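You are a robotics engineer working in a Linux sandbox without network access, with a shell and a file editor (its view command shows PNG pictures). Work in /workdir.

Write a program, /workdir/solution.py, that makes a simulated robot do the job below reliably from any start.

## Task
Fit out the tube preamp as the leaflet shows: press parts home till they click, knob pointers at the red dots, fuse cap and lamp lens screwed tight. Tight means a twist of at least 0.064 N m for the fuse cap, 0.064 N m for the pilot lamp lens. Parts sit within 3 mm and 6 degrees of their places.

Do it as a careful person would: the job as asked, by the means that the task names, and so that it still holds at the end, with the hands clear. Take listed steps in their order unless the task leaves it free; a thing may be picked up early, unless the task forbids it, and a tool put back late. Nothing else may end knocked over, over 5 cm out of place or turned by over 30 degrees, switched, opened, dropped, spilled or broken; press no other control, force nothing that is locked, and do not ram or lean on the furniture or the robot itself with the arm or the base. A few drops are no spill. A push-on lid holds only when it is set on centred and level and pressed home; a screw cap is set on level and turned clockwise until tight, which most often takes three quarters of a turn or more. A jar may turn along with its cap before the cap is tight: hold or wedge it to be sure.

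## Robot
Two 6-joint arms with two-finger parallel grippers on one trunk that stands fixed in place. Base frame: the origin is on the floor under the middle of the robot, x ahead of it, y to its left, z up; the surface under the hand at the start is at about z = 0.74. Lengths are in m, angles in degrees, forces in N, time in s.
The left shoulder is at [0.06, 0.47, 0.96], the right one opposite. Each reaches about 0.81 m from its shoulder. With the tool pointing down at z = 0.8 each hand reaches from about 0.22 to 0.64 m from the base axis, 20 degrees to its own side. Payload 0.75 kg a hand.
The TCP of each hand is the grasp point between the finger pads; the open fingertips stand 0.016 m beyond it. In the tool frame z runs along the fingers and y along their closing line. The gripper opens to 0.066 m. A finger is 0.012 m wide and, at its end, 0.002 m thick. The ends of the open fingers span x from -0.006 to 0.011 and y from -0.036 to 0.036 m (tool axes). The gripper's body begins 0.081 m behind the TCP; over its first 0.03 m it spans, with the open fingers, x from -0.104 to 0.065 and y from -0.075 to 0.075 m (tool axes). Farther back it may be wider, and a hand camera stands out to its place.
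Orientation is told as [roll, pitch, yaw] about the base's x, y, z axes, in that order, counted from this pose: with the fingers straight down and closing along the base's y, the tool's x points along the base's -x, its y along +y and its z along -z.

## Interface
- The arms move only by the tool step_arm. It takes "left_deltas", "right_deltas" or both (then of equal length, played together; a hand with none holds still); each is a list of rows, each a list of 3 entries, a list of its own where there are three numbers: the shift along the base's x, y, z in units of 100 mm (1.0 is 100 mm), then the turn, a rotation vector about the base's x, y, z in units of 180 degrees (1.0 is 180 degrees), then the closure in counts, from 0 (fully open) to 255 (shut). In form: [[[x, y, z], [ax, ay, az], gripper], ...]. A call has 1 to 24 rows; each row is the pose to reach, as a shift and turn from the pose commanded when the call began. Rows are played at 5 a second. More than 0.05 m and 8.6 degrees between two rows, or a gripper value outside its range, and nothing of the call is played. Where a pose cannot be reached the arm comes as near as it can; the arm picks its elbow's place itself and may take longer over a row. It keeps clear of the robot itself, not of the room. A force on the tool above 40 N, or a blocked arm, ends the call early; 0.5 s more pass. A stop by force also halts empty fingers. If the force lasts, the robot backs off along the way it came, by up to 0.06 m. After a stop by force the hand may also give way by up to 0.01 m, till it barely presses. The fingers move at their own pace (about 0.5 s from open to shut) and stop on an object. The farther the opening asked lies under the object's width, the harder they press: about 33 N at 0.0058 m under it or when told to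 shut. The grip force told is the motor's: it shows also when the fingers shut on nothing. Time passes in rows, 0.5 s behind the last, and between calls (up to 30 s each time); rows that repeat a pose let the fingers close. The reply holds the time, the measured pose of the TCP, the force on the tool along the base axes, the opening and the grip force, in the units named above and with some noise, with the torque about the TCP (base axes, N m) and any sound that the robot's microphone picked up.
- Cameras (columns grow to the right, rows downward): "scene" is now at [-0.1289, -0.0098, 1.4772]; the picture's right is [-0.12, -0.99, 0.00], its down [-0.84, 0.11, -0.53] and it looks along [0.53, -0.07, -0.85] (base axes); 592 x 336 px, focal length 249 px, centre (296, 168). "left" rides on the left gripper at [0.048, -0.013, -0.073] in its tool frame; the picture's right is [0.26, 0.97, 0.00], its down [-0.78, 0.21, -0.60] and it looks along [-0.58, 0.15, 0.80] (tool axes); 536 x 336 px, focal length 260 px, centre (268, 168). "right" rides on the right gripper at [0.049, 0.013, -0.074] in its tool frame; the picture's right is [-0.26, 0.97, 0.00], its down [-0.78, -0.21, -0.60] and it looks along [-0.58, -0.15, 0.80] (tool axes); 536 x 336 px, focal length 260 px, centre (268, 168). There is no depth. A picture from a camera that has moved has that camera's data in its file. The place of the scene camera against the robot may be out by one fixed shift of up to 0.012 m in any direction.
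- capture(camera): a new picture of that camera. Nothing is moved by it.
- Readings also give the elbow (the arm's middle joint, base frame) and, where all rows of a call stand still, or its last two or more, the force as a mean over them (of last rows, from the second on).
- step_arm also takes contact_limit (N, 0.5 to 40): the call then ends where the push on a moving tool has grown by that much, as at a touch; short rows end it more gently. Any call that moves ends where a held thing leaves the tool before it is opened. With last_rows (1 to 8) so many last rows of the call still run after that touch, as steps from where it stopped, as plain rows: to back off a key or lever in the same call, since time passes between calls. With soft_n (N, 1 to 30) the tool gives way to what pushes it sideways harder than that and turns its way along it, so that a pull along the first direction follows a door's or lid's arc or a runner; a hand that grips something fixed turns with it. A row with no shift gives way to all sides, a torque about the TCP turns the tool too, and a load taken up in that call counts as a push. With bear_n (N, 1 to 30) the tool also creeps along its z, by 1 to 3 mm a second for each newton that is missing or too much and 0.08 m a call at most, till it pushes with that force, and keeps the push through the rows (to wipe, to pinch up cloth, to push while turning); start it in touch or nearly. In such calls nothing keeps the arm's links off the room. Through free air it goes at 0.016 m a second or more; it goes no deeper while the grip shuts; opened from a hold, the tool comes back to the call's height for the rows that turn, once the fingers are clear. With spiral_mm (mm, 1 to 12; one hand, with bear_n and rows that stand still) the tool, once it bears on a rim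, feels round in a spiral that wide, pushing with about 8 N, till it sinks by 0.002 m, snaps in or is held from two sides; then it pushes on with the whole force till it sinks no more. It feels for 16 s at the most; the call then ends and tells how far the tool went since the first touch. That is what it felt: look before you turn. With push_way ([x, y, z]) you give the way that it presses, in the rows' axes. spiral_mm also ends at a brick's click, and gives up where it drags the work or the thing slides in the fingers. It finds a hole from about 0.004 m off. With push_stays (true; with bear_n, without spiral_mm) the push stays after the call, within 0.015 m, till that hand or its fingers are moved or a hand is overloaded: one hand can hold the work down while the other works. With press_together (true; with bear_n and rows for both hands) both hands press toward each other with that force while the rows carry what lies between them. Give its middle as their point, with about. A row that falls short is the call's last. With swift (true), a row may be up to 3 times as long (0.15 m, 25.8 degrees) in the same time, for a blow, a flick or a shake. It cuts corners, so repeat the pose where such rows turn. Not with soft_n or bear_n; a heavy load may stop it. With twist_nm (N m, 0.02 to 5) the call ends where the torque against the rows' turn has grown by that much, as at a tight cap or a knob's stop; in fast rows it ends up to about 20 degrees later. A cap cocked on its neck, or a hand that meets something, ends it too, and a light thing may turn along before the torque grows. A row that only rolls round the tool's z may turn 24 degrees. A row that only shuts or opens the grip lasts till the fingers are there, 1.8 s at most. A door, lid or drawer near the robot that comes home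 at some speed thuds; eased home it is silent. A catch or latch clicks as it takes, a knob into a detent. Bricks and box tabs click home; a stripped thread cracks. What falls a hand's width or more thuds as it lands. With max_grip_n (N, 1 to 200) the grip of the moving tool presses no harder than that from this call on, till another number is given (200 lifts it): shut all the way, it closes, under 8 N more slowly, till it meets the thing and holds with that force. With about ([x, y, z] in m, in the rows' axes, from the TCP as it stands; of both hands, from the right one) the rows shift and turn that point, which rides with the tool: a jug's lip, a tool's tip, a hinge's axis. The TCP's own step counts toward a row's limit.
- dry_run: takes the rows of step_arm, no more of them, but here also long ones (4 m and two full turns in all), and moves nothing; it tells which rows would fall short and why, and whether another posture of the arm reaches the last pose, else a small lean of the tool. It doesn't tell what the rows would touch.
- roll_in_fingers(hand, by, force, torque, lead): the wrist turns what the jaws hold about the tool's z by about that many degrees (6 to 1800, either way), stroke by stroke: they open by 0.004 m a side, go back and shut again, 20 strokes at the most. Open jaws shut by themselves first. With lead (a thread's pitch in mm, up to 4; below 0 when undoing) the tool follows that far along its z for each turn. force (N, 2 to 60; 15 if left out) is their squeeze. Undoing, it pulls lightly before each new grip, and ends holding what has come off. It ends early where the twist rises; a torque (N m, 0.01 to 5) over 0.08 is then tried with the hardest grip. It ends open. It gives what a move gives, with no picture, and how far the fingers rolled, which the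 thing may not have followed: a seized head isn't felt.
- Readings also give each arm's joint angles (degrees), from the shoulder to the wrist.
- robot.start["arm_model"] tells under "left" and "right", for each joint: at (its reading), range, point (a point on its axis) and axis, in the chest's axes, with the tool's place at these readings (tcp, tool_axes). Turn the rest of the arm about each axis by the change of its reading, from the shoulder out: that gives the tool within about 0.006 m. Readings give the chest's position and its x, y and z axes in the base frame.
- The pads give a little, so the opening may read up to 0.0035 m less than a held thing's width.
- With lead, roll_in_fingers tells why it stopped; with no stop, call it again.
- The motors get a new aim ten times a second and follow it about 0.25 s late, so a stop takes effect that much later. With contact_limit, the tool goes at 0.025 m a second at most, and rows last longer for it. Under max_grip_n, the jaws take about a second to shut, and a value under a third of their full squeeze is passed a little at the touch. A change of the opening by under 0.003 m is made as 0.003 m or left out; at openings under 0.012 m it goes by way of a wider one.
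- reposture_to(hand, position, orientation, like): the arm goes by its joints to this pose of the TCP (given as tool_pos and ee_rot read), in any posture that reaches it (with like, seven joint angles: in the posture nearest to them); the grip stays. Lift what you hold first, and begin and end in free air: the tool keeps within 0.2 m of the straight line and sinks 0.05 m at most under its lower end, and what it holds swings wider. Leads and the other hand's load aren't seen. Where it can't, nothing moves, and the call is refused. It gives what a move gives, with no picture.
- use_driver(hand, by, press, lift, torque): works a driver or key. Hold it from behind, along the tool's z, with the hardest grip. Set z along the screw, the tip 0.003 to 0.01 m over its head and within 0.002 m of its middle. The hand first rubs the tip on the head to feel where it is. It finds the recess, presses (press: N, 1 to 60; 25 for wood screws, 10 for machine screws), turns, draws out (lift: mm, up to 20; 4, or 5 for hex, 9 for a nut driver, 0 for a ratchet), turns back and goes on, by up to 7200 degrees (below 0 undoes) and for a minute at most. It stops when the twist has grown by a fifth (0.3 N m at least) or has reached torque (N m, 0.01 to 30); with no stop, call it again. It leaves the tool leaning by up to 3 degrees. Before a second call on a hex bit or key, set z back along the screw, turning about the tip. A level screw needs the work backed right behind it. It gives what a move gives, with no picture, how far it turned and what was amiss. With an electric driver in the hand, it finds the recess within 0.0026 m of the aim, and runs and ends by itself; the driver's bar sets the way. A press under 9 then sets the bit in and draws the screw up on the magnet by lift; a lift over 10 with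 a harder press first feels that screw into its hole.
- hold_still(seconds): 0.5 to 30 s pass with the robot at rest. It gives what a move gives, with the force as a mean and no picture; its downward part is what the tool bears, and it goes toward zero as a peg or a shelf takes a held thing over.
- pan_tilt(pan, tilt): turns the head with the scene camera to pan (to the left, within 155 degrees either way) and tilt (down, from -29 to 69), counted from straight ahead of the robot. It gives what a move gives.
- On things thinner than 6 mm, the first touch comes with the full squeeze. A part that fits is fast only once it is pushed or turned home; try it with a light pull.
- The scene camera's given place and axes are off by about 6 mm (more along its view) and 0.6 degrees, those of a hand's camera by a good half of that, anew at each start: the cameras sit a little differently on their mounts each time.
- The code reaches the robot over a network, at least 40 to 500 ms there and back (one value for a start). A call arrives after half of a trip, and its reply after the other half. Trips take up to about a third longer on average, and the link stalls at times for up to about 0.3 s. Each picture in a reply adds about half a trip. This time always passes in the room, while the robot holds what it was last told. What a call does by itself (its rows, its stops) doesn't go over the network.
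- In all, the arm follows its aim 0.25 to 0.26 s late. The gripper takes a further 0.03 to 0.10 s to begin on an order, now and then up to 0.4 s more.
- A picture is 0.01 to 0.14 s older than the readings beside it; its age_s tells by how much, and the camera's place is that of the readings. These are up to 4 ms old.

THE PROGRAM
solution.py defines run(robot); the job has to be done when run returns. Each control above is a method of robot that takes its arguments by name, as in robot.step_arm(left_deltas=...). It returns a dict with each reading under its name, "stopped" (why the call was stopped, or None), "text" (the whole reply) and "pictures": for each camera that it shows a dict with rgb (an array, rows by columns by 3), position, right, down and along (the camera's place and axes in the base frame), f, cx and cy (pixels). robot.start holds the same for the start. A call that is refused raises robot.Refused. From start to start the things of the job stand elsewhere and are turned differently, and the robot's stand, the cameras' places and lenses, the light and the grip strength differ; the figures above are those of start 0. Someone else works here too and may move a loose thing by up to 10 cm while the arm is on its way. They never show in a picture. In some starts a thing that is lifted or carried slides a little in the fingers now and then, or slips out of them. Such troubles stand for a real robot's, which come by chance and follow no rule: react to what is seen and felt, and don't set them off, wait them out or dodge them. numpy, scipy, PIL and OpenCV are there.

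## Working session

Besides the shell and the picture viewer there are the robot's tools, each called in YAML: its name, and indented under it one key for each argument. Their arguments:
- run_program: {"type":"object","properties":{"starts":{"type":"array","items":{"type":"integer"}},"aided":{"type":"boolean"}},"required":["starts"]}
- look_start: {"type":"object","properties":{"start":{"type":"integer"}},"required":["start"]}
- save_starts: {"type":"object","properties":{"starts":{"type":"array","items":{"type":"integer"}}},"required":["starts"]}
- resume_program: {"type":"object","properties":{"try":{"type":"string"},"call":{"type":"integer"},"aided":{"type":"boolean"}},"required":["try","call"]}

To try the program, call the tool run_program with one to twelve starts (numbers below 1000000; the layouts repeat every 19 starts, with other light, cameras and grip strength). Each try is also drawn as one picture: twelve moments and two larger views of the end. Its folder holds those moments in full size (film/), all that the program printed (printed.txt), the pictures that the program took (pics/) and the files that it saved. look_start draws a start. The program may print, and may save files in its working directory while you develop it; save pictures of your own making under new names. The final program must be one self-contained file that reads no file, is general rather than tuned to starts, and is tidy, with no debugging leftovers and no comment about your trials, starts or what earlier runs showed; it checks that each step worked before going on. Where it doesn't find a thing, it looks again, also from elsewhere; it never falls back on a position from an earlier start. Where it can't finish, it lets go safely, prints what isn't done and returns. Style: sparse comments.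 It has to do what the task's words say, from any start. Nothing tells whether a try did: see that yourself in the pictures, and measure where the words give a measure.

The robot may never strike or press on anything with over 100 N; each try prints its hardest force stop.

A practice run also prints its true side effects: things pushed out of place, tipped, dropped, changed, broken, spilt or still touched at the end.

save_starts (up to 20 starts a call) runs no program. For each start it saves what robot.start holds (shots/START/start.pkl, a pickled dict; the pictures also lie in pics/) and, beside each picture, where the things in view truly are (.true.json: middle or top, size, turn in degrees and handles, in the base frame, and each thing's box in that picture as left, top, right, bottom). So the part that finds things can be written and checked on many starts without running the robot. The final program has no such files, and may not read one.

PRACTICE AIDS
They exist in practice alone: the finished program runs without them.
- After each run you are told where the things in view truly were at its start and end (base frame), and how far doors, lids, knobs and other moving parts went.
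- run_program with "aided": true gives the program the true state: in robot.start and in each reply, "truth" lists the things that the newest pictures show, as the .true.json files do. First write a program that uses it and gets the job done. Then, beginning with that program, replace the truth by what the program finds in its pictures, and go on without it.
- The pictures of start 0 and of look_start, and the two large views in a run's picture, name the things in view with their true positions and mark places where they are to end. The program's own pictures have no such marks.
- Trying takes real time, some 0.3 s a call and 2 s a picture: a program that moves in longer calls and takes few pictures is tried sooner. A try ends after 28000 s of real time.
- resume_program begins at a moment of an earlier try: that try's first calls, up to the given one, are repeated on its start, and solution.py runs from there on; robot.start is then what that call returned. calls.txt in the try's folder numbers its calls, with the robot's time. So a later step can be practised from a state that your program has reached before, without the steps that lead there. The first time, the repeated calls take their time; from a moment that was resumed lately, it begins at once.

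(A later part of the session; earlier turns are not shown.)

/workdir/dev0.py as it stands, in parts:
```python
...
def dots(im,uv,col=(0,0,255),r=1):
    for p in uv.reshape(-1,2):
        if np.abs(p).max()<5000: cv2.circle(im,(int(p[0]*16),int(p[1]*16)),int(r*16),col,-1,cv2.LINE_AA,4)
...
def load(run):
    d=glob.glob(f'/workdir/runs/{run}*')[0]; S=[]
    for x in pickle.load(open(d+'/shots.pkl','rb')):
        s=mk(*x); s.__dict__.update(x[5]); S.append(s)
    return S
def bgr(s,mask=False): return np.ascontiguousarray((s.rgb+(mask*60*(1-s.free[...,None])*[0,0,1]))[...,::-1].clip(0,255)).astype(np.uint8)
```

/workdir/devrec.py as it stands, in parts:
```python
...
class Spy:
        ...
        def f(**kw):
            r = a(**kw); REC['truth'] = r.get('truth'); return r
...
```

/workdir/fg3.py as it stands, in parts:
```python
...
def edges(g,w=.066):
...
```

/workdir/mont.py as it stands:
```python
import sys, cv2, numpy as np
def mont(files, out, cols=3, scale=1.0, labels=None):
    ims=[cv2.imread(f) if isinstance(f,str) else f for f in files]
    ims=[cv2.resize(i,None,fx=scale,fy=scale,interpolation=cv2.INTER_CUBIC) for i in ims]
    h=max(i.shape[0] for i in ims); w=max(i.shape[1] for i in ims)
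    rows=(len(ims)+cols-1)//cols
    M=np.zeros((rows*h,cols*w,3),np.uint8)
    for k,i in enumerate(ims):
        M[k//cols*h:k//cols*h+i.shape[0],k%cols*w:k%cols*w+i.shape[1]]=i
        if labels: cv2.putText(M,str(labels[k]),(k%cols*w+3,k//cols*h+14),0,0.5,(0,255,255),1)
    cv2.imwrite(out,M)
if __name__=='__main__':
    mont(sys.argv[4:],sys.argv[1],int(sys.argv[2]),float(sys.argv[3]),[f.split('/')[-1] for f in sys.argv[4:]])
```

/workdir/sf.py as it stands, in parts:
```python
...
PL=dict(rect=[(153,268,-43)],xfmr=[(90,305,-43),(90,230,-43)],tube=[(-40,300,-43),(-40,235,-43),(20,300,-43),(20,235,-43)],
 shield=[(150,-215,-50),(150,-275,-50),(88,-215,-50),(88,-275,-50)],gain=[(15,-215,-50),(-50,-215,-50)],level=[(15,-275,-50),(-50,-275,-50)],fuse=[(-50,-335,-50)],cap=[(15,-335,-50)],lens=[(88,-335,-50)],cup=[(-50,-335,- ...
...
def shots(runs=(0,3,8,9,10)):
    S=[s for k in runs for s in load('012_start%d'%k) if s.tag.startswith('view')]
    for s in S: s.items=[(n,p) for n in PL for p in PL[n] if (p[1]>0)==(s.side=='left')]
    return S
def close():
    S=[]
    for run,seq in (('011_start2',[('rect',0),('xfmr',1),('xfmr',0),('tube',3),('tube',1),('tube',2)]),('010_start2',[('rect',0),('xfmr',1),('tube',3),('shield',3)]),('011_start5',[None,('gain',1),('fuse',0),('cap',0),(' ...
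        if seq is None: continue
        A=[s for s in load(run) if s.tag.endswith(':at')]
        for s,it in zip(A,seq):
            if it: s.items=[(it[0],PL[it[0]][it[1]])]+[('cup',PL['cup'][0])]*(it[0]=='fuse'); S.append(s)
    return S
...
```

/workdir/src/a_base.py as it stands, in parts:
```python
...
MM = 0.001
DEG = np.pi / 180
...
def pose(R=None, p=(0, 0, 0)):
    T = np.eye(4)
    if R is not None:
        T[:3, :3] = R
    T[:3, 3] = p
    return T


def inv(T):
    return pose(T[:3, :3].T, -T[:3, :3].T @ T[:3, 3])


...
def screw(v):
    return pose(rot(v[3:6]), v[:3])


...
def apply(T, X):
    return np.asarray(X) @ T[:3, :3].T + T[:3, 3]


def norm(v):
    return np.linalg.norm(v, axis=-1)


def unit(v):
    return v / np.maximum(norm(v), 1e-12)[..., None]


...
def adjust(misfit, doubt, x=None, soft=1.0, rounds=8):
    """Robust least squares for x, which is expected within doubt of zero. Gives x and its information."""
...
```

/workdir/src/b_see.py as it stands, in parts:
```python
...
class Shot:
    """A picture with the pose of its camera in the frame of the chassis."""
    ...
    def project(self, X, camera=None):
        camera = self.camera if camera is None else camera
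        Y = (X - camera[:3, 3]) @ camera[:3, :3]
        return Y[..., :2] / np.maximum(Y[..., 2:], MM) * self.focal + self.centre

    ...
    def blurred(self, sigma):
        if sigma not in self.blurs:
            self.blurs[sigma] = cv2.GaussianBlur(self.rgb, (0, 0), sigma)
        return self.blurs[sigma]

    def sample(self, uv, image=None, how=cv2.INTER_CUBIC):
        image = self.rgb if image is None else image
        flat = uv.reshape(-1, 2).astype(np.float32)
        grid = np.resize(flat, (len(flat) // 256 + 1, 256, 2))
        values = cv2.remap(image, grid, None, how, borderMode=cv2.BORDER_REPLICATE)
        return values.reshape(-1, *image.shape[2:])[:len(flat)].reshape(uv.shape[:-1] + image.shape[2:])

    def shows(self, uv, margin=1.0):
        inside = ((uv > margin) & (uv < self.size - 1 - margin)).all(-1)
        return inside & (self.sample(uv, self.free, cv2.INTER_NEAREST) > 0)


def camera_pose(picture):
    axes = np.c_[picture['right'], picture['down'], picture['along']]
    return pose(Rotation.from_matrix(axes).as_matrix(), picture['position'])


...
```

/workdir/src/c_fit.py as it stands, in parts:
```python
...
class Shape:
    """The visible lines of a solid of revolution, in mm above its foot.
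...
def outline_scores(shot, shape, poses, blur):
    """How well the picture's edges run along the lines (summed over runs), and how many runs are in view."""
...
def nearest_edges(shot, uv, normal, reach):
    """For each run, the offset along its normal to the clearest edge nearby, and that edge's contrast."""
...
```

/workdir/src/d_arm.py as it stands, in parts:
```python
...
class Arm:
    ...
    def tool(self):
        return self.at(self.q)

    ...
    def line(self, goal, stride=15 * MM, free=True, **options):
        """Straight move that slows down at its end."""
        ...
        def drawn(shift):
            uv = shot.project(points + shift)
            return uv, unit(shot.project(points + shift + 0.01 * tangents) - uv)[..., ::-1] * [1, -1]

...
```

View /workdir/v/a.png

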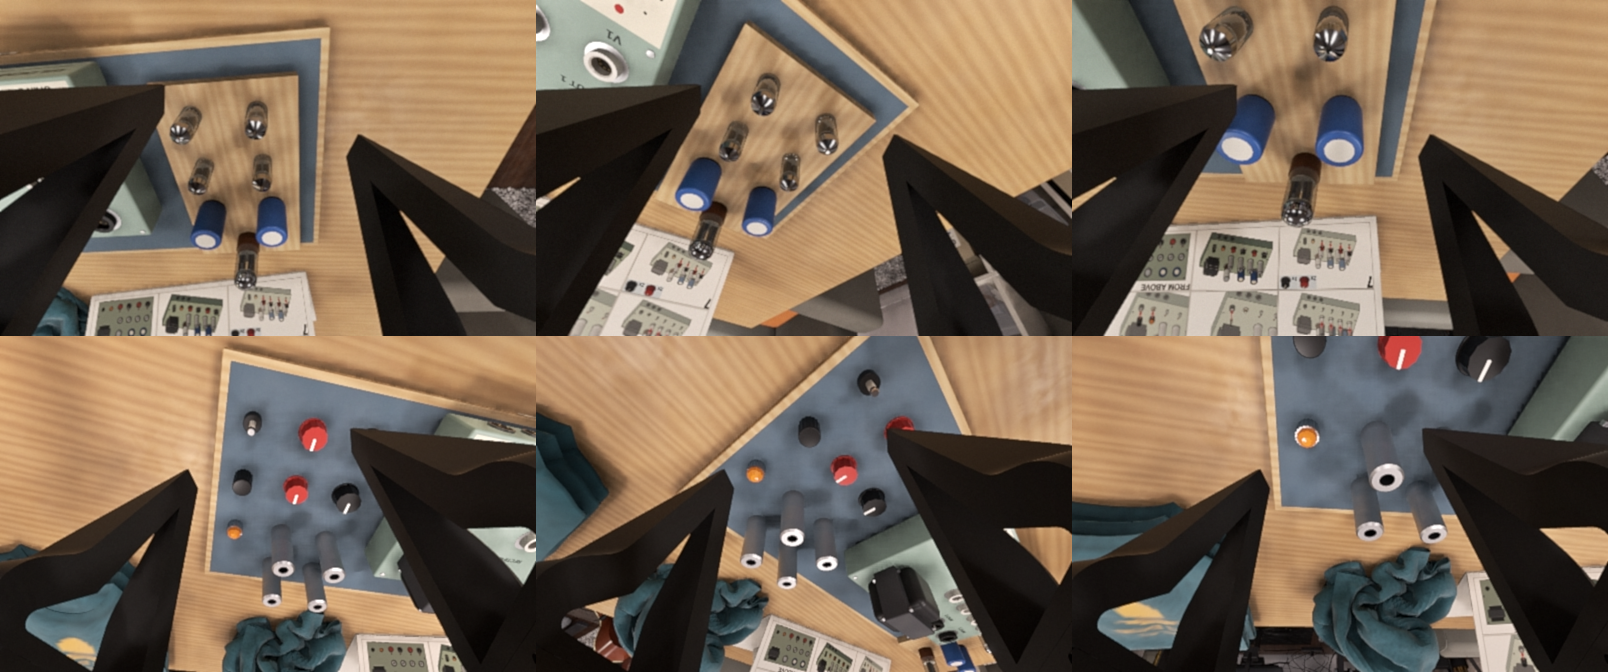

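```bash
cd /workdir && cat > cp.py <<'E'
from sf import *
SH,cams=pickle.load(open('SH.pkl','rb'))
S=shots()+close()
for s,c in zip(S,cams): s.camera=c
P=dict(rect=[(15,14),(40,12),(55,12),(78,5)],xfmr=[(25,17),(45,17),(59,5),(58.5,14.5)],tube=[(22,7),(32,7),(50,4)],shield=[(20,12),(45,12),(63,8),(63,2)],gain=[(10,14),(18.8,8)],level=[(10,12),(19,7)],fuse=[(5,9),(20,3),(32,0)],cap=[(5,10),(16,10),(24,5)],lens=[(5,10),(14,8),(19,3)])
for n in P:
  for z,r in P[n]:
    for grp in ('view','at'):
      V=[]
      for s in S:
        if grp not in s.tag: continue
        for m,p in s.items:
            if m!=n: continue
            e=s.camera[:3,3]-np.array(p)*MM; a=np.arctan2(e[1],e[0])+np.array([-.6,0,.6])
            uv=s.project((np.array(p)+np.c_[r*np.cos(a),r*np.sin(a),z+0*a])*MM)
            if s.shows(uv).all(): V.append(np.median(s.sample(uv,s.blurred(1.0)),0))
      if not V: continue
      L=np.log(np.array(V)+15); F=np.c_[L.mean(1),L[:,0]-L[:,1],L[:,2]-L[:,1]]
      print(n,z,r,grp,len(V),np.median(V,0).round(),(np.percentile(F,90,0)-np.percentile(F,10,0))/2.56)
for nm,X in (('mat',(55,-245,-50)),('rack',(-10,268,-36)),('table',(0,420,-62)),('table',(0,-420,-62))):
    V=[s.sample(s.project(np.array([X])*MM),s.blurred(1.0))[0] for s in S if s.shows(s.project(np.array([X])*MM))[0]]
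    L=np.log(np.array(V)+15); F=np.c_[L.mean(1),L[:,0]-L[:,1],L[:,2]-L[:,1]]
    print(nm,len(V),np.median(V,0).round(),(np.percentile(F,90,0)-np.percentile(F,10,0))/2.56)
k=pickle.load(open('shots/0/start.pkl','rb')); print(k['arm_model']['left']['range'])
E
python3 cp.py; cat shots/3/pics/000_scene.true.json | head -c 1500
```

```text
rect 15 14 view 44 [43. 22. 12.] [0.73 0.19 0.18]
rect 15 14 at 2 [45. 25. 13.] [0.01 0.   0.  ]
rect 40 12 view 44 [71. 66. 61.] [0.13 0.02 0.02]
rect 40 12 at 2 [74. 71. 63.] [0.02 0.   0.  ]
rect 55 12 view 44 [45. 40. 37.] [0.08 0.02 0.03]
rect 55 12 at 2 [54. 46. 38.] [0.01 0.   0.01]
rect 78 5 view 42 [73. 66. 65.] [0.15 0.04 0.02]
rect 78 5 at 2 [41. 35. 34.] [0.02 0.   0.  ]
xfmr 25 17 view 84 [32. 44. 70.] [0.16 0.06 0.06]
xfmr 25 17 at 3 [38. 57. 91.] [0.04 0.05 0.01]
xfmr 45 17 view 80 [34. 50. 79.] [0.16 0.06 0.05]
xfmr 45 17 at 3 [ 46.  69. 111.] [0.04 0.01 0.  ]
xfmr 59 5 view 86 [212. 204. 198.] [0.08 0.03 0.02]
xfmr 59 5 at 3 [222. 220. 210.] [0.01 0.   0.  ]
xfmr 58.5 14.5 view 80 [ 75.  97. 147.] [0.12 0.06 0.05]
xfmr 58.5 14.5 at 3 [ 61.  96. 148.] [0.04 0.01 0.03]
tube 22 7 view 142 [79. 68. 55.] [0.21 0.04 0.04]
tube 22 7 at 4 [88. 81. 70.] [0.1  0.02 0.02]
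tube 32 7 view 142 [62. 51. 40.] [0.2  0.03 0.04]
tube 32 7 at 4 [63. 56. 46.] [0.09 0.01 0.02]
tube 50 4 view 148 [60. 56. 55.] [0.53 0.06 0.04]
tube 50 4 at 4 [10.  9.  9.] [0.21 0.02 0.01]
shield 20 12 view 169 [87. 89. 94.] [0.17 0.04 0.03]
shield 20 12 at 1 [90. 84. 88.] [0. 0. 0.]
shield 45 12 view 164 [89. 87. 89.] [0.14 0.04 0.04]
shield 45 12 at 1 [106.  89.  81.] [0. 0. 0.]
shield 63 8 view 165 [203. 198. 199.] [0.15 0.02 0.01]
shield 63 8 at 1 [173. 167. 166.] [0. 0. 0.]
shield 63 2 view 166 [23. 22. 23.] [0.5  0.03 0.02]
shield 63 2 at 1 [40. 35. 35.] [0. 0. 0.]
gain 10 14 view 43 [14. 16. 18.] [0.13 0.02 0.02]
gain 10 14 at 1 [12. 12. 13.] [0. 0. 0.]
gain 18.8 8 view 42 [59. 57. 57.] [0.14 0.02 0.01]
gain 18.8 8 at 1 [50. 47. 48.] [0. 0. 0.]
level 10 12 view 66 [98. 28. 27.] [0.18 0.04 0.02]
level 19 7 view 71 [214.  79.  74.] [0.18 0.15 0.02]
fuse 5 9 view 30 [25. 29. 34.] [0.24 0.03 0.02]
fuse 5 9 at 2 [23. 26. 30.] [0.04 0.01 0.  ]
fuse 20 3 view 30 [157. 146. 137.] [0.14 0.02 0.02]
fuse 20 3 at 2 [158. 144. 133.] [0. 0. 0.]
fuse 32 0 view 30 [177. 172. 174.] [0.4  0.03 0.02]
fuse 32 0 at 2 [64. 57. 55.] [0.03 0.   0.  ]
cap 5 10 view 40 [18. 21. 24.] [0.21 0.03 0.02]
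cap 5 10 at 2 [17. 18. 20.] [0.04 0.01 0.  ]
cap 16 10 view 40 [22. 24. 26.] [0.19 0.03 0.02]
cap 16 10 at 2 [18. 18. 20.] [0.05 0.01 0.01]
cap 24 5 view 40 [71. 69. 70.] [0.33 0.02 0.02]
cap 24 5 at 2 [45. 42. 43.] [0.11 0.   0.  ]
lens 5 10 view 49 [49. 59. 68.] [0.12 0.03 0.01]
lens 5 10 at 2 [49. 57. 66.] [0.01 0.   0.  ]
lens 14 8 view 49 [160.  94.  53.] [0.18 0.04 0.09]
lens 14 8 at 2 [146.  80.  30.] [0.01 0.   0.  ]
lens 19 3 view 50 [232. 164.  87.] [0.2  0.11 0.24]
lens 19 3 at 2 [166.  91.  34.] [0.07 0.01 0.  ]
mat 51 [ 95. 105. 119.] [0.13 0.02 0.01]
rack 40 [166. 139. 105.] [0.11 0.08 0.08]
table 33 [178. 143. 104.] [0.09 0.08 0.1 ]
table 26 [192. 155. 114.] [0.14 0.03 0.02]
[[-175.0, 175.0], [-104.0, 70.0], [0.0, 0.0], [2.0, 178.0], [-175.0, 175.0], [-105.0, 126.0], [-175.0, 175.0]]
{"time_s": 0.0, "things": [{"name": "preamp chassis", "centre": [0.539, 0.056, 0.808], "size": [0.32, 0.19, 0.112], "yaw": -88.0, "tilt": 0, "foot_top_z": [0.752, 0.864], "box": [305, 143, 384, 196]}, {"name": "small vacuum tube", "centre": [0.489, 0.354, 0.788], "size": [0.021, 0.021, 0.058], "yaw": -88.0, "tilt": 0, "foot_top_z": [0.759, 0.817]}, {"name": "tube shield", "centre": [0.697, -0.154, 0.783], "size": [0.026, 0.025, 0.063], "yaw": -88.0, "tilt": 0, "foot_top_z": [0.752, 0.815]}, {"name": "small vacuum tube", "centre": [0.491, 0.289, 0.788], "size": [0.021, 0.021, 0.058], "yaw": -88.0, "tilt": 0, "foot_top_z": [0.759, 0.817], "box": [291, 154, 296, 163]}, {"name": "tube shield", "centre": [0.699, -0.214, 0.783], "size": [0.026, 0.025, 0.063], "yaw": -88.0, "tilt": 0, "foot_top_z": [0.752, 0.815]}, {"name": "small vacuum tube", "centre": [0.549, 0.356, 0.788], "size": [0.021, 0.021, 0.058], "yaw": -88.0, "tilt": 0, "foot_top_z": [0.759, 0.817], "box": [283, 143, 288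, 152]}, {"name": "tube shield", "centre": [0.635, -0.156, 0.783], "size": [0.026, 0.025, 0.063], "yaw": -88.0, "tilt": 0, "foot_top_z": [0.752, 0.815], "box": [389, 159, 400, 172]}, {"name": "small vacuum tube", "centre": [0.551, 0.291, 0.788], "size": [0.021, 0.021, 0.058], "yaw": -88.0, "tilt": 0, "foot_top_z": [0.759, 0.817]}, {"name": "tube shield", "centre": [0.637, -0.216, 0.783], "size": [0.026, 0.025, 0.063], "yaw": -88.0, "tilt": 0, "foot_top_z": [0.752, 0.815]}, {"name": "input transformer", "c
```

```bash
cd /workdir && cat > src/cc_kinds.py <<'E'


class Kind:
    """A kind of part. Sizes are given in mm; tints are (z, r, red, green, blue) on the side of the viewer."""

    def __init__(self, name, count, radius, height, grip, width, walls, rims, tints, pins=0):
        self.name, self.count, self.shape, self.tints = name, count, Shape(walls, rims), np.array(tints, float)
        self.radius, self.height, self.grip, self.width, self.pins = MM * np.array([radius, height, grip, width, pins])


TRANSFORMER = Kind('input transformer', 2, 18, 59, 38, 35, [(13, 17.6, 54, 17.6)],
                   [(59.2, 11.1, 'nf'), (8.4, 16.6, 'n')],
                   [(25, 17, 33, 47, 75), (45, 17, 37, 55, 88), (59, 5, 212, 205, 200), (58.5, 14.5, 72, 97, 147)], 7)
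RECTIFIER = Kind('rectifier', 1, 16, 82, 48, 28.5,
                 [(8, 15.5, 26, 15.5), (30, 14.6, 66, 14.6), (70, 14.1, 75, 13.1), (75, 12.4, 80, 8.1)],
                 [(7.9, 15.5, 'n'), (28, 16, 'n'), (70.3, 14.8, 'n')],
                 [(15, 14, 44, 23, 13), (22, 14, 44, 23, 13), (40, 12, 71, 66, 61), (55, 12, 47, 41, 37)], 7)
TUBE = Kind('small tube', 4, 10.5, 58, 34, 19.5,
            [(12, 10.3, 43, 10.3), (17, 7, 38, 7.5), (45, 10.6, 49, 9.1), (54, 1.7, 58, 1.2)],
            [(44.9, 10.3, 'n'), (50.1, 9.1, 'n'), (9.2, 10.4, 'n')],
            [(22, 7, 79, 69, 57), (32, 7, 62, 52, 42), (48, 8, 50, 46, 44)], 7)
SHIELD = Kind('tube shield', 4, 13, 63, 42, 24, [(14, 12.6, 60, 12.6)],
              [(63.1, 11.2, 'nf'), (63, 5.2, 'nf'), (60.6, 12.7, 'n'), (0, 13.2, 'n')],
              [(20, 12, 87, 88, 93), (45, 12, 90, 87, 89), (63, 8, 200, 195, 196), (63, 1, 25, 24, 25)])
FUSE = Kind('fuse', 1, 3.2, 32, 38, 5.3, [(15, 3.1, 26, 3.1), (27, 3, 32, 3)], [(31.9, 3, 'nf'), (25.7, 3, 'n')],
            [(17, 3, 157, 146, 137), (22, 3, 157, 146, 137), (5, 9, 25, 29, 34)])
CAP = Kind('fuse cap', 1, 10.5, 24, 22, 19.7, [(1, 10.3, 22, 10.3)], [(23.7, 9.9, 'nf'), (0.5, 10, 'n')],
           [(5, 10, 18, 21, 24), (16, 10, 21, 23, 25), (24, 5, 60, 58, 59), (24, 0, 60, 58, 59)])
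LENS = Kind('lamp lens', 1, 10.5, 21, 19, 19.2, [(12, 8.6, 16, 7.9), (16, 8.2, 20, 5.4)],
            [(0.3, 9.9, 'n'), (12, 9.1, 'n'), (17.4, 7.6, 'f')],
            [(5, 10, 49, 59, 68), (14, 8, 158, 90, 46), (18, 5, 200, 125, 58)])
GAIN = Kind('gain knob', 2, 16, 19, 21, 26.4, [(4, 14.3, 18, 13.5)], [(18.8, 13.5, 'nf'), (0.4, 15.7, 'n')],
            [(6, 14, 14, 16, 18), (13, 14, 14, 16, 18), (18.8, 9, 57, 55, 55)])
LEVEL = Kind('level knob', 2, 14, 19, 21, 24, [(4, 11.7, 18, 11.6)], [(19.1, 11.7, 'nf'), (0.1, 13.8, 'n')],
             [(6, 12, 98, 28, 27), (13, 12, 98, 28, 27), (19, 7, 214, 79, 74)])
KINDS = [TRANSFORMER, RECTIFIER, TUBE, SHIELD, FUSE, CAP, LENS, GAIN, LEVEL]


def tint_scores(shot, kind, poses):
    """How well the picture's colours agree with the kind's (summed over tints), and how many are in view."""
    axis, way = poses[:, None, :3, 2], shot.camera[:3, 3] - poses[:, None, :3, 3]
    out = unit(way - axis * (way * axis).sum(2, keepdims=True))
    uv = shot.project(poses[:, None, :3, 3] + MM * (kind.tints[:, :1] * axis + kind.tints[:, 1:2] * out))
    ratio = np.log((shot.sample(uv, shot.blurred(1.0), cv2.INTER_LINEAR) + 15) / (kind.tints[:, 2:] + 15))
    brighter = ratio.mean(2)
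    unlike = (brighter / 0.4) ** 2 + ((ratio - brighter[..., None]) ** 2).sum(2) / 0.13 ** 2
    seen = shot.shows(uv)
    return (seen / (1 + unlike)).sum(1), seen.sum(1)


def likeness(shots, kind, poses, blur=None):
    """From 0 to 1, how much each pose looks like the kind: by colour and, with a blur, by outline too."""
    total, seen = np.sum([tint_scores(shot, kind, poses) for shot in shots], 0)
    colour = total / (seen + 0.3 * len(kind.tints))
    if blur is None:
        return colour
    total, seen = np.sum([outline_scores(shot, kind.shape, poses, blur) for shot in shots], 0)
    return np.sqrt(colour * np.maximum(total, 0) / (seen + 5))


def shifted(T, shifts):
    poses = np.tile(T, (len(shifts), 1, 1))
    poses[:, :3, 3] += shifts
    return poses


def grid(half, step):
    """Level shifts within a square."""
    x, y = np.meshgrid(*[np.arange(-half, half + step / 2, step)] * 2)
    return np.c_[x.ravel(), y.ravel(), np.zeros(x.size)]


def fit_outline(shots, shape, place, doubt, reaches):
    """Fits v so that the shape at place(v) runs along the edges. Gives v and the share of lines that agree."""
    v, share = np.zeros(len(doubt)), 0.0
    for reach in reaches:
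        seen = []
        for shot in shots:
            own, uv, normal = (a[0] for a in shape.drawn(shot, place(v)[None]))
            offset, contrast = nearest_edges(shot, uv, normal, reach)
            pixel = norm(place(v)[:3, 3] - shot.camera[:3, 3]) / shot.focal
            shown = shot.shows(uv).all(1)
            seen.append((shot, own[shown], (uv + offset[:, None, None] * normal)[shown], normal[shown],
                         (contrast / (contrast + 15))[shown], np.hypot(0.35, 0.25 * MM / pixel)))

        def errors(v):
            return np.concatenate([((shot.project(apply(place(v), own)) - uv) * normal).sum(2).mean(1) / scatter
                                   for shot, own, uv, normal, _, scatter in seen])

        weight = np.concatenate([entry[4] for entry in seen])
        v, _ = adjust(lambda v: errors(v) * weight, doubt, v, rounds=3)
        share = ((np.abs(errors(v)) < 1.5) & (weight > 0.3)).sum() / (len(weight) + 3)
    return v, share


def search(shots, kind, poses, most):
    """The likeliest distinct places of a kind among the poses, as (likeness, pose)."""
    poses = poses[np.argsort(-likeness(shots, kind, poses))[:400 * most]]
    scores, found = likeness(shots, kind, poses, 2.0), []
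    while len(found) < most and scores.max() > 0:
        rough = poses[scores.argmax()]
        scores[norm(poses[:, :3, 3] - rough[:3, 3]) < kind.radius + 8 * MM] = 0
        nearby = shifted(rough, grid(4 * MM, MM))
        finer = likeness(shots, kind, nearby, 1.2)
        found.append((finer.max(), nearby[finer.argmax()]))
    return sorted(found, key=lambda entry: -entry[0])
E
cat > t2.py <<'E'
from sf import *
import time
NM=dict(zip('xfmr rect tube shield fuse cap lens gain level'.split(),KINDS))
for run in (0,3,8,9,10):
  A=shots((run,)); print('run',run)
  for n,k in NM.items():
    t=time.time(); F=[]
    for side,sg in (('left',1),('right',-1)):
        V=[s for s in A if s.side==side and s.tag in('view0','view1','view2','view3')]
        P=np.concatenate([shifted(pose(None,(.04,.29*sg,z*MM)),grid(.15,.003)) for z in (-43,-50)])
        F+=search(V,k,P,k.count+2)
    F.sort(key=lambda e:-e[0])
    print('  ',n,' '.join('%.2f(%s)'%(sc,'%.0f'%d if d<9 else '%d,%d'%tuple(T[:2,3]/MM)) for sc,T in F[:k.count+2] for d in [min(norm(T[:3,3]/MM-p) for p in PL[n])]),'%.0fs'%(time.time()-t))
E
python3 t2.py
```

```text
Traceback (most recent call last):
  File "/workdir/t2.py", line 3, in <module>
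    NM=dict(zip('xfmr rect tube shield fuse cap lens gain level'.split(),KINDS))
                                                                         ^^^^^
NameError: name 'KINDS' is not defined
```

```bash
cd /workdir && cat src/cc_kinds.py >> src/c_fit.py && rm src/cc_kinds.py && python3 t2.py
```

```text
run 0
   xfmr 0.75(3) 0.63(4) 0.28(108,213) 0.26(86,-209) 1s
   rect 0.53(1) 0.31(174,261) 0.27(-36,229) 1s
   tube 0.51(4) 0.49(4) 0.46(2) 0.45(7) 0.32(187,254) 0.32(-100,148) 1s
   shield 0.64(2) 0.62(1) 0.60(1) 0.58(2) 0.31(93,232) 0.30(90,304) 1s
   fuse 0.53(1) 0.33(-9,146) 0.25(-47,-216) 0s
   cap 0.64(1) 0.43(11,-220) 0.42(-52,-220) 0s
   lens 0.59(1) 0.26(-50,-335) 0.25(-65,203) 0s
   gain 0.61(1) 0.52(0) 0.44(19,-334) 0.30(-45,-338) 0s
   level 0.63(1) 0.56(1) 0.12(83,-336) 0.10(161,268) 0s
run 3
   xfmr 0.76(0) 0.68(0) 0.25(150,-209) 0.25(80,-275) 1s
   rect 0.52(1) 0.24(-57,-215) 0.22(15,298) 1s
   tube 0.52(0) 0.51(0) 0.46(0) 0.46(0) 0.34(175,264) 0.24(149,266) 1s
   shield 0.65(1) 0.62(1) 0.60(1) 0.57(0) 0.28(164,-203) 0.26(-47,156) 1s
   fuse 0.47(1) 0.34(-46,-215) 0.29(-15,-145) 0s
   cap 0.62(1) 0.40(13,-220) 0.37(-58,-212) 0s
   lens 0.54(1) 0.26(-88,158) 0.23(-50,-333) 0s
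   gain 0.55(1) 0.47(8) 0.42(19,-333) 0.27(94,227) 0s
   level 0.56(1) 0.54(1) 0.11(87,-334) 0.11(156,266) 0s
run 8
   xfmr 0.72(1) 0.60(1) 0.25(79,-277) 0.24(148,-211) 1s
   rect 0.53(1) 0.23(17,296) 0.23(-38,305) 1s
   tube 0.50(1) 0.50(1) 0.48(1) 0.47(7) 0.32(-93,159) 0.31(177,262) 1s
   shield 0.59(2) 0.59(1) 0.52(1) 0.51(1) 0.29(85,306) 0.28(96,232) 1s
   fuse 0.51(1) 0.40(-11,146) 0.30(-42,-215) 0s
   cap 0.62(1) 0.41(-55,-219) 0.37(-48,-334) 0s
   lens 0.56(2) 0.23(-79,165) 0.21(-67,205) 0s
   gain 0.59(2) 0.51(1) 0.45(20,-334) 0.29(-49,-336) 0s
   level 0.61(1) 0.60(1) 0.11(87,-334) 0.11(156,271) 0s
run 9
   xfmr 0.75(1) 0.68(1) 0.29(-50,148) 0.25(151,-208) 1s
   rect 0.52(3) 0.22(-39,228) 0.22(31,233) 1s
   tube 0.51(1) 0.48(1) 0.45(0) 0.41(1) 0.30(177,266) 0.26(146,270) 1s
   shield 0.66(1) 0.63(1) 0.62(0) 0.59(0) 0.34(-85,160) 0.32(88,234) 1s
   fuse 0.54(0) 0.28(-11,147) 0.27(-51,-215) 0s
   cap 0.66(0) 0.45(-51,-220) 0.43(12,-220) 0s
   lens 0.54(0) 0.27(-50,-334) 0.21(-46,-223) 0s
   gain 0.66(1) 0.55(0) 0.44(19,-333) 0.30(-47,-330) 0s
   level 0.65(0) 0.60(1) 0.12(84,-334) 0.11(152,269) 0s
run 10
   xfmr 0.73(0) 0.70(0) 0.26(147,-209) 0.24(78,-278) 1s
   rect 0.52(1) 0.28(-67,180) 0.23(181,264) 1s
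   tube 0.51(0) 0.50(0) 0.42(0) 0.41(0) 0.36(174,266) 0.22(147,266) 1s
   shield 0.61(4) 0.60(4) 0.59(3) 0.58(3) 0.29(-32,183) 0.27(-60,183) 1s
   fuse 0.53(3) 0.32(-15,149) 0.30(-54,-215) 0s
   cap 0.64(3) 0.43(9,-220) 0.42(-55,-220) 0s
   lens 0.52(3) 0.28(-52,-334) 0.24(9,-334) 0s
   gain 0.62(3) 0.52(-55,-215) 0.43(16,-334) 0.28(-53,-336) 0s
   level 0.63(3) 0.58(3) 0.13(158,270) 0.12(82,-336) 0s
```

```bash
cd /workdir && cat > t2.py <<'E'
from sf import *
np.set_printoptions(precision=1,suppress=True,linewidth=200,sign=' ',floatmode='fixed')
NM=dict(zip('xfmr rect tube shield fuse cap lens gain level'.split(),KINDS))
ims=[]
for run,seq in (('011_start2',[('rect',0),('xfmr',1),('xfmr',0),('tube',3),('tube',1),('tube',2)]),('010_start2',[('rect',0),('xfmr',1),('tube',3),('shield',3)]),('011_start5',[None,('gain',1),('fuse',0),('cap',0),('lens',0)])):
    A=load(run); idx=[i for i,s in enumerate(A) if s.tag.endswith(':at')]
    for i,it in zip(idx,seq):
        if not it: continue
        k=NM[it[0]]; P=pose(None,np.array(PL[it[0]][it[1]])*MM); print(run,it)
        for s in A[i-2:i+2]:
            T=P
            for dz in (.001,5):
                pl=lambda v: pose(None,P[:3,3]+v)
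                v,sh=fit_outline([s],k.shape,pl,MM*np.array([5,5,dz]),(8,5,3,2) if s.tag[-3:]!='pre' else (5,3,2))
                print('   %-6s'%s.tag.split(':')[1] if dz<1 else '',v/MM,'%.2f %.2f'%(sh,likeness([s],k,pl(v)[None],1.5)[0]),end='')
                if dz<1: H=inv(s.tool)@pl(v)
            print()
        for s in A[i+1:i+9]:
            if s.side!=A[i].side or s.tag.split(':')[1] not in ('shut','lift','hover','down'): continue
            pl=lambda v: s.tool@screw(np.r_[v[:3],v[3],v[4],0])@H
            s.camera=s.model
            v,sh=fit_outline([s],k.shape,pl,[3*MM,.7*MM,3*MM,1*DEG,3*DEG],(8,5,3,2)); print('      in hand %-6s'%s.tag.split(':')[1],v[:3]/MM,v[3:]/DEG,'%.2f'%sh,'foot',(inv(s.tool)@pl(v))[:3,3]/MM)
            if s.tag.endswith('hover') and len(ims)<12:
                im=bgr(s); dots(im,k.shape.drawn(s,pl(v)[None])[1],r=.8); ims.append(im[:,100:436])
mont(ims,'v/a.png',5,1)
E
python3 t2.py
```

```text
011_start2 ('rect', 0)
   pre    [-0.7  0.6 -0.0] 0.70 0.34 [-0.7  0.6  1.2] 0.60 0.38
   pre    [-0.9  0.7 -0.0] 0.70 0.41 [-0.1  0.5 -1.0] 0.81 0.43
   at     [ 1.1 -0.0  0.0] 0.57 0.51 [ 0.7  0.1  0.6] 0.66 0.53
   shut   [ 1.8 -0.1  0.0] 0.45 0.53 [ 1.1 -0.2  0.6] 0.64 0.55
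      in hand shut   [ 0.2 -0.3 -0.6] [-0.3 -0.1] 0.59 foot [ 23.1   0.6  40.4]
      in hand lift   [ 0.9 -0.4 -1.8] [-0.3 -2.8] 0.71 foot [ 21.9   0.5  40.2]
      in hand hover  [ 0.9 -0.4 -1.8] [ 0.2 -2.6] 0.77 foot [ 22.1   0.2  40.1]
      in hand down   [-0.7 -0.3 -2.0] [ 0.5  2.4] 0.77 foot [ 24.0   0.0  37.9]
011_start2 ('xfmr', 1)
   pre    [ 1.4 -0.3  0.0] 0.48 0.56 [ 0.1  0.2  2.1] 0.87 0.56
   pre    [ 1.3 -0.5  0.0] 0.56 0.60 [ 0.3 -0.1  1.7] 0.89 0.61
   at     [ 0.2  0.2  0.0] 0.48 0.53 [ 0.2  0.3  1.7] 0.89 0.62
   shut   [ 1.3 -0.0  0.0] 0.47 0.50 [ 0.5  0.1  1.3] 0.81 0.57
      in hand shut   [ 0.2 -0.2 -1.4] [ 0.0  0.2] 0.81 foot [ 12.0   0.1  34.9]
      in hand lift   [ 0.3 -0.2 -1.3] [-0.2 -0.7] 0.81 foot [ 11.5   0.3  35.2]
      in hand hover  [ 0.4 -0.3 -1.4] [ 0.1 -0.6] 0.75 foot [ 11.7   0.0  35.1]
      in hand down   [-0.2 -0.3 -1.1] [-0.1  2.2] 0.31 foot [ 12.8   0.1  34.8]
011_start2 ('xfmr', 0)
   pre    [ 1.3 -0.4  0.0] 0.56 0.48 [ 0.4 -0.3  2.3] 0.85 0.48
   pre    [ 1.2 -0.5  0.0] 0.48 0.52 [ 0.2 -0.4  2.1] 0.89 0.53
   at     [ 1.4 -0.7  0.0] 0.41 0.56 [ 0.4 -0.1  1.8] 0.72 0.59
   shut   [ 2.2 -0.7  0.0] 0.35 0.51 [ 1.3 -0.7  1.2] 0.81 0.54
      in hand shut   [ 0.7 -0.4 -1.4] [ 0.1 -0.0] 0.81 foot [  5.6   0.1  37.2]
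      in hand lift   [ 0.7 -0.3 -1.4] [-0.1 -0.3] 0.80 foot [  5.4   0.3  37.2]
      in hand hover  [ 0.7 -0.3 -1.4] [-0.0 -0.0] 0.69 foot [  5.6   0.3  37.1]
      in hand down   [ 1.3 -0.4  0.1] [-0.4 -0.7] 0.50 foot [  5.7   0.4  38.7]
011_start2 ('tube', 3)
   pre    [ 1.0 -0.2  0.0] 0.76 0.43 [ 0.6  0.0  0.9] 0.76 0.42
   pre    [ 1.4 -0.3  0.0] 0.70 0.46 [ 0.7 -0.0  1.4] 0.73 0.46
   at     [ 1.5 -0.3  0.0] 0.64 0.50 [ 0.6  0.1  1.0] 0.79 0.51
   shut   [ 2.0 -0.6  0.0] 0.47 0.39 [ 0.8 -0.2  1.3] 0.57 0.45
      in hand shut   [ 0.2 -0.1 -0.5] [ 0.1  0.6] 0.57 foot [ 10.1   0.3  32.9]
      in hand lift   [ 0.4 -0.3 -1.1] [-0.1  0.5] 0.53 foot [ 10.3   0.2  32.4]
      in hand hover  [ 0.6 -0.3 -1.7] [-0.2  1.3] 0.60 foot [ 10.9   0.2  31.6]
      in hand down   [ 0.5 -0.3 -2.0] [ 0.2  1.8] 0.60 foot [ 11.1   0.0  31.2]
011_start2 ('tube', 1)
   pre    [ 0.8 -0.3 -0.0] 0.79 0.40 [ 0.9 -0.3 -0.4] 0.79 0.40
   pre    [ 0.7 -0.2 -0.0] 0.73 0.39 [ 0.9 -0.2 -0.4] 0.76 0.39
   at     [ 1.2 -0.3  0.0] 0.76 0.46 [ 0.6 -0.1  0.9] 0.79 0.47
   shut   [ 0.5 -0.7  0.0] 0.67 0.41 [-0.1 -0.4  0.8] 0.67 0.42
      in hand shut   [-0.3 -0.1  0.7] [-0.0  0.8] 0.60 foot [ 4.4 -0.2 33.7]
      in hand lift   [-0.0  0.1  0.2] [-0.3  0.6] 0.67 foot [  4.5   0.2  33.2]
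      in hand hover  [ 0.2  0.0 -0.1] [ 0.6  0.5] 0.73 foot [ 4.7 -0.4 33.0]
      in hand down   [ 0.1 -0.2 -1.9] [-0.3  0.9] 0.67 foot [ 4.9 -0.1 31.1]
011_start2 ('tube', 2)
   pre    [ 0.8 -0.4  0.0] 0.73 0.39 [ 0.5 -0.4  1.0] 0.76 0.39
   pre    [ 1.2 -0.6  0.0] 0.85 0.36 [ 0.9 -0.6  0.9] 0.82 0.37
   at     [ 1.0 -0.2  0.0] 0.82 0.43 [ 0.7 -0.1  0.5] 0.82 0.43
   shut   [ 1.4 -0.2 -0.0] 0.38 0.32 [ 1.6 -0.2 -0.2] 0.50 0.33
      in hand shut   [-0.2  0.1 -0.5] [-0.1  0.4] 0.69 foot [  0.5   0.1  33.6]
      in hand lift   [-0.2  0.2 -0.5] [-0.2  0.3] 0.64 foot [  0.4   0.2  33.6]
      in hand hover  [-0.9  0.6  1.0] [-0.4  1.2] 0.71 foot [  0.2   0.6  35.1]
      in hand down   [-0.7  0.3 -0.4] [-0.7  3.6] 0.57 foot [  1.8   0.6  33.7]
010_start2 ('rect', 0)
   pre    [-0.8  0.4 -0.0] 0.60 0.39 [-0.8  0.4  1.2] 0.60 0.40
   pre    [-1.3  0.5 -0.0] 0.68 0.44 [-0.7  0.3 -0.4] 0.68 0.42
   at     [ 0.9  0.0  0.0] 0.69 0.54 [ 0.5  0.1  0.3] 0.66 0.54
   shut   [ 2.3 -0.2  0.0] 0.52 0.51 [ 1.9 -0.2  0.3] 0.62 0.52
      in hand shut   [ 0.3 -0.3 -0.7] [-0.5 -0.5] 0.62 foot [ 25.5   0.4  41.5]
      in hand lift   [ 0.7 -0.2 -1.7] [-0.0 -1.7] 0.67 foot [ 25.1   0.2  41.0]
      in hand hover  [ 0.8 -0.2 -1.7] [ 0.4 -1.5] 0.76 foot [25.3 -0.1 40.9]
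      in hand down   [ 0.8 -0.2 -1.8] [ 0.3 -1.6] 0.76 foot [25.2 -0.0 40.9]
010_start2 ('xfmr', 1)
   pre    [ 1.3 -0.6  0.0] 0.48 0.57 [ 0.2 -0.2  1.9] 0.87 0.56
   pre    [ 1.1 -0.5  0.0] 0.56 0.60 [ 0.1 -0.0  1.8] 0.89 0.60
   at     [-0.3  0.3  0.0] 0.52 0.49 [ 0.1  0.1  1.9] 0.89 0.60
   shut   [ 1.8  0.2  0.0] 0.41 0.54 [ 1.1  0.4  1.2] 0.81 0.59
      in hand shut   [ 0.2 -0.1 -1.2] [ 0.1  0.3] 0.81 foot [ 10.1   0.1  35.1]
      in hand lift   [ 0.4 -0.1 -1.2] [-0.1 -1.1] 0.81 foot [  9.5   0.3  35.4]
      in hand hover  [ 0.6 -0.1 -1.3] [ 0.1 -1.0] 0.81 foot [  9.7   0.1  35.2]
      in hand down   [ 0.7 -0.1 -1.4] [ 0.0 -0.8] 0.81 foot [ 10.0   0.2  35.1]
010_start2 ('tube', 3)
   pre    [ 1.0 -0.2  0.0] 0.76 0.44 [ 0.5 -0.0  1.1] 0.79 0.44
   pre    [ 1.0 -0.2  0.0] 0.73 0.46 [ 0.2  0.1  1.5] 0.76 0.47
   at     [ 1.3 -0.0  0.0] 0.70 0.53 [ 0.4  0.3  0.9] 0.76 0.53
   shut   [ 0.9 -0.5  0.0] 0.38 0.38 [-0.0 -0.0  1.4] 0.60 0.44
      in hand shut   [-0.0 -0.0 -0.6] [-0.0  0.8] 0.53 foot [ 10.1   0.5  33.1]
      in hand lift   [-0.1 -0.3 -0.7] [-0.5  1.1] 0.56 foot [ 10.2   0.5  32.9]
      in hand hover  [-0.2 -0.2 -0.8] [ 0.0  1.3] 0.60 foot [ 10.2   0.3  32.9]
      in hand down   [ 0.3 -0.4 -1.8] [-0.4  0.7] 0.60 foot [ 10.3   0.4  32.0]
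010_start2 ('shield', 3)
   pre    [-0.6 -0.1  0.0] 0.50 0.59 [-0.8 -0.2  0.2] 0.50 0.59
   pre    [-0.2 -0.1  0.0] 0.62 0.48 [-1.4 -0.6  1.0] 0.68 0.48
   at     [ 1.9  0.9  0.0] 0.59 0.45 [-1.9 -0.4  0.6] 0.68 0.47
   shut   [ 3.1  0.5  0.0] 0.58 0.43 [-1.0 -1.7  0.6] 0.50 0.45
      in hand shut   [ 2.2 -0.3 -2.1] [-0.1  0.2] 0.60 foot [24.5 -1.4 32.9]
      in hand lift   [ 3.7  0.3 -3.4] [-0.5 -0.1] 0.62 foot [25.8 -0.6 31.7]
      in hand hover  [-0.4 -0.6  0.5] [ 0.1 -0.9] 0.63 foot [21.3 -1.8 35.8]
      in hand down   [ 0.3  0.3 -0.2] [-0.8 -1.0] 0.58 foot [21.9 -0.4 35.3]
011_start5 ('gain', 1)
   pre    [ 0.1 -0.1  0.0] 0.60 0.38 [-0.9 -0.8  2.1] 0.47 0.38
   pre    [-0.0 -0.2  0.0] 0.65 0.48 [-1.1 -0.8  1.8] 0.53 0.50
   at     [-0.0 -0.2  0.0] 0.63 0.46 [-0.9 -0.7  1.0] 0.63 0.47
   shut   [-0.6 -0.3  0.0] 0.46 0.39 [-2.9 -1.3  2.0] 0.64 0.45
      in hand shut   [ 0.9  0.7 -2.3] [-0.1  0.1] 0.64 foot [11.8 -0.2 14.8]
      in hand lift   [ 0.7  0.7 -1.6] [-0.3  0.7] 0.73 foot [11.8 -0.1 15.5]
      in hand hover  [ 0.7  0.7 -1.7] [-0.2  0.9] 0.73 foot [11.8 -0.1 15.3]
      in hand down   [ 1.3  0.5 -3.2] [-0.2 -0.8] 0.33 foot [12.0 -0.4 14.1]
011_start5 ('fuse', 0)
   pre    [-0.8  0.0  0.0] 0.86 0.46 [-0.8  0.0  0.2] 0.81 0.46
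   pre    [-0.6 -0.1 -0.0] 0.71 0.50 [-0.4 -0.0 -0.5] 0.76 0.50
   at     [-0.1 -0.1 -0.0] 0.86 0.47 [-0.0 -0.1 -0.1] 0.86 0.47
   shut   [ 0.0  0.0  0.0] 0.00 0.00 [ 0.0  0.0  0.0] 0.00 0.00
      in hand shut   [ 0.0  0.0  0.0] [ 0.0  0.0] 0.00 foot [-0.3 -0.4 38.1]
      in hand lift   [ 0.0  0.0  0.0] [ 0.0  0.0] 0.00 foot [-0.3 -0.4 38.1]
      in hand hover  [ 0.0  0.0  0.0] [ 0.0  0.0] 0.00 foot [-0.3 -0.4 38.1]
      in hand down   [ 0.0  0.0  0.0] [ 0.0  0.0] 0.00 foot [-0.3 -0.4 38.1]
011_start5 ('cap', 0)
   pre    [-0.8 -0.2  0.0] 0.76 0.60 [-1.4 -0.4  1.5] 0.81 0.61
   pre    [-0.7 -0.4  0.0] 0.81 0.61 [-1.4 -0.5  1.4] 0.81 0.60
   at     [-0.7 -0.3  0.0] 0.81 0.57 [-1.5 -0.5  1.0] 0.81 0.56
   shut   [-1.1  0.1  0.0] 0.56 0.37 [-2.3 -0.1  1.8] 0.70 0.38
      in hand shut   [ 0.6  0.2 -1.8] [-0.1  0.3] 0.70 foot [ 3.7 -0.0 18.8]
      in hand lift   [ 0.6  0.2 -1.7] [-0.1  0.3] 0.67 foot [ 3.7 -0.0 18.9]
      in hand hover  [ 0.1  0.2 -1.1] [-0.0  1.2] 0.60 foot [ 3.5 -0.0 19.4]
      in hand down   [-0.3  0.1 -1.2] [-0.1  2.5] 0.70 foot [ 3.5 -0.1 19.2]
011_start5 ('lens', 0)
   pre    [ 0.0  0.4  0.0] 0.53 0.32 [-0.8  0.3  2.0] 0.53 0.32
   pre    [-0.7 -0.6  0.0] 0.68 0.38 [-1.0 -0.6  0.8] 0.79 0.39
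   at     [-0.3 -0.6  0.0] 0.74 0.39 [-0.8 -0.7  0.5] 0.74 0.39
   shut   [ 0.2 -1.5  0.0] 0.50 0.30 [-0.1 -1.6  0.4] 0.42 0.30
      in hand shut   [ 0.3 -0.0 -0.7] [-0.1  1.2] 0.50 foot [ 3.2 -0.1 17.6]
      in hand lift   [ 0.1 -0.1 -0.2] [-0.0  0.8] 0.75 foot [ 2.9 -0.3 18.1]
      in hand hover  [-0.0 -0.1 -0.2] [-0.0  2.5] 0.75 foot [ 3.3 -0.2 17.9]
      in hand down   [-0.3 -0.1 -0.3] [-0.1  2.6] 0.75 foot [ 3.0 -0.2 17.8]
```

View /workdir/v/a.png

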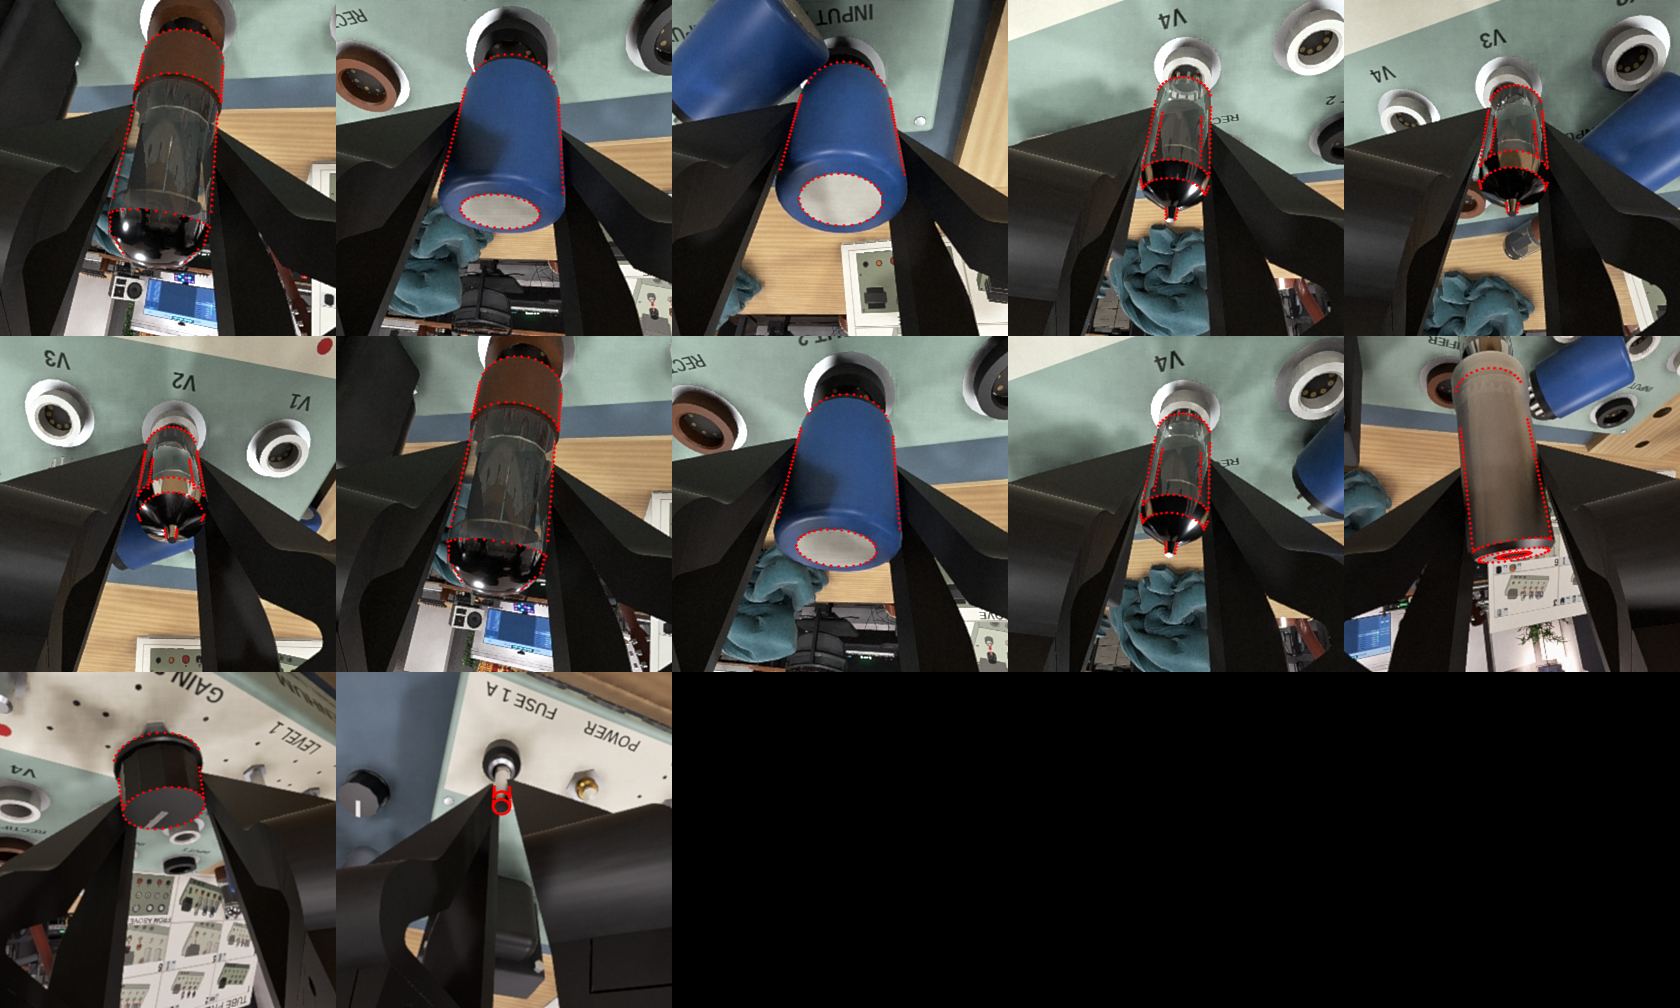

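```bash
cd /workdir && cat > t3.py <<'E'
from sf import *
A=load('011_start5'); B=load('010_start5')
L=[s for s in A if s.tag in('fuse:shut','fuse:hover','fuse:down','fuse:after','cap:hover','cap:down','lens:hover','knob:after')]
print([s.tag for s in L])
mont([bgr(s,True)[:250,100:436] for s in L[:10]],'v/b.png',5,1)
E
python3 t3.py
```

```text
['knob:after', 'fuse:shut', 'fuse:hover', 'fuse:down', 'fuse:after', 'cap:hover', 'cap:down', 'lens:hover']
```

```bash
cd /workdir && cat > t3.py <<'E'
from dev0 import *
print({t['name'] for k in range(19) for f in glob.glob(f'shots/{k}/pics/*.true.json') for t in json.load(open(f))['things']})
ims=[]
for r in (0,3,8,10):
    e=pickle.load(open(f'runs/012_start{r}/extra.pkl','rb')); C=e['arms'][0][0]
    s=Shot(e['scene'],inv(C)@camera_pose(e['scene']))
    x,y=np.meshgrid(np.arange(.35,-.35,-.0015),np.arange(.55,-.55,-.0015),indexing='ij')
    im=np.ascontiguousarray(s.sample(s.project(np.stack([x,y,0*x-.06],-1)))[...,::-1].clip(0,255).astype(np.uint8))
    for X in range(-300,301,100): cv2.line(im,(0,int((350-X)/1.5)),(20,int((350-X)/1.5)),(0,255,255)); cv2.putText(im,str(X),(22,int((350-X)/1.5)+4),0,.4,(0,255,255))
    for Y in range(-500,501,100): cv2.putText(im,'|%d'%Y,(int((550-Y)/1.5),460),0,.4,(0,255,255))
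    cv2.circle(im,(int((550+50)/1.5),int((350+165)/1.5)),5,(0,0,255)); ims.append(im); print(C[:3,3])
mont(ims,'v/a.png',2,1)
E
python3 t3.py
```

```text
{'preamp chassis', 'tube shield', 'input transformer', 'gain knob', 'large rectifier tube', 'ceramic fuse', 'level knob', 'small vacuum tube'}
[0.52 0.06 0.8 ]
[0.54 0.05 0.8 ]
[0.51 0.03 0.8 ]
[0.54 0.06 0.8 ]
```

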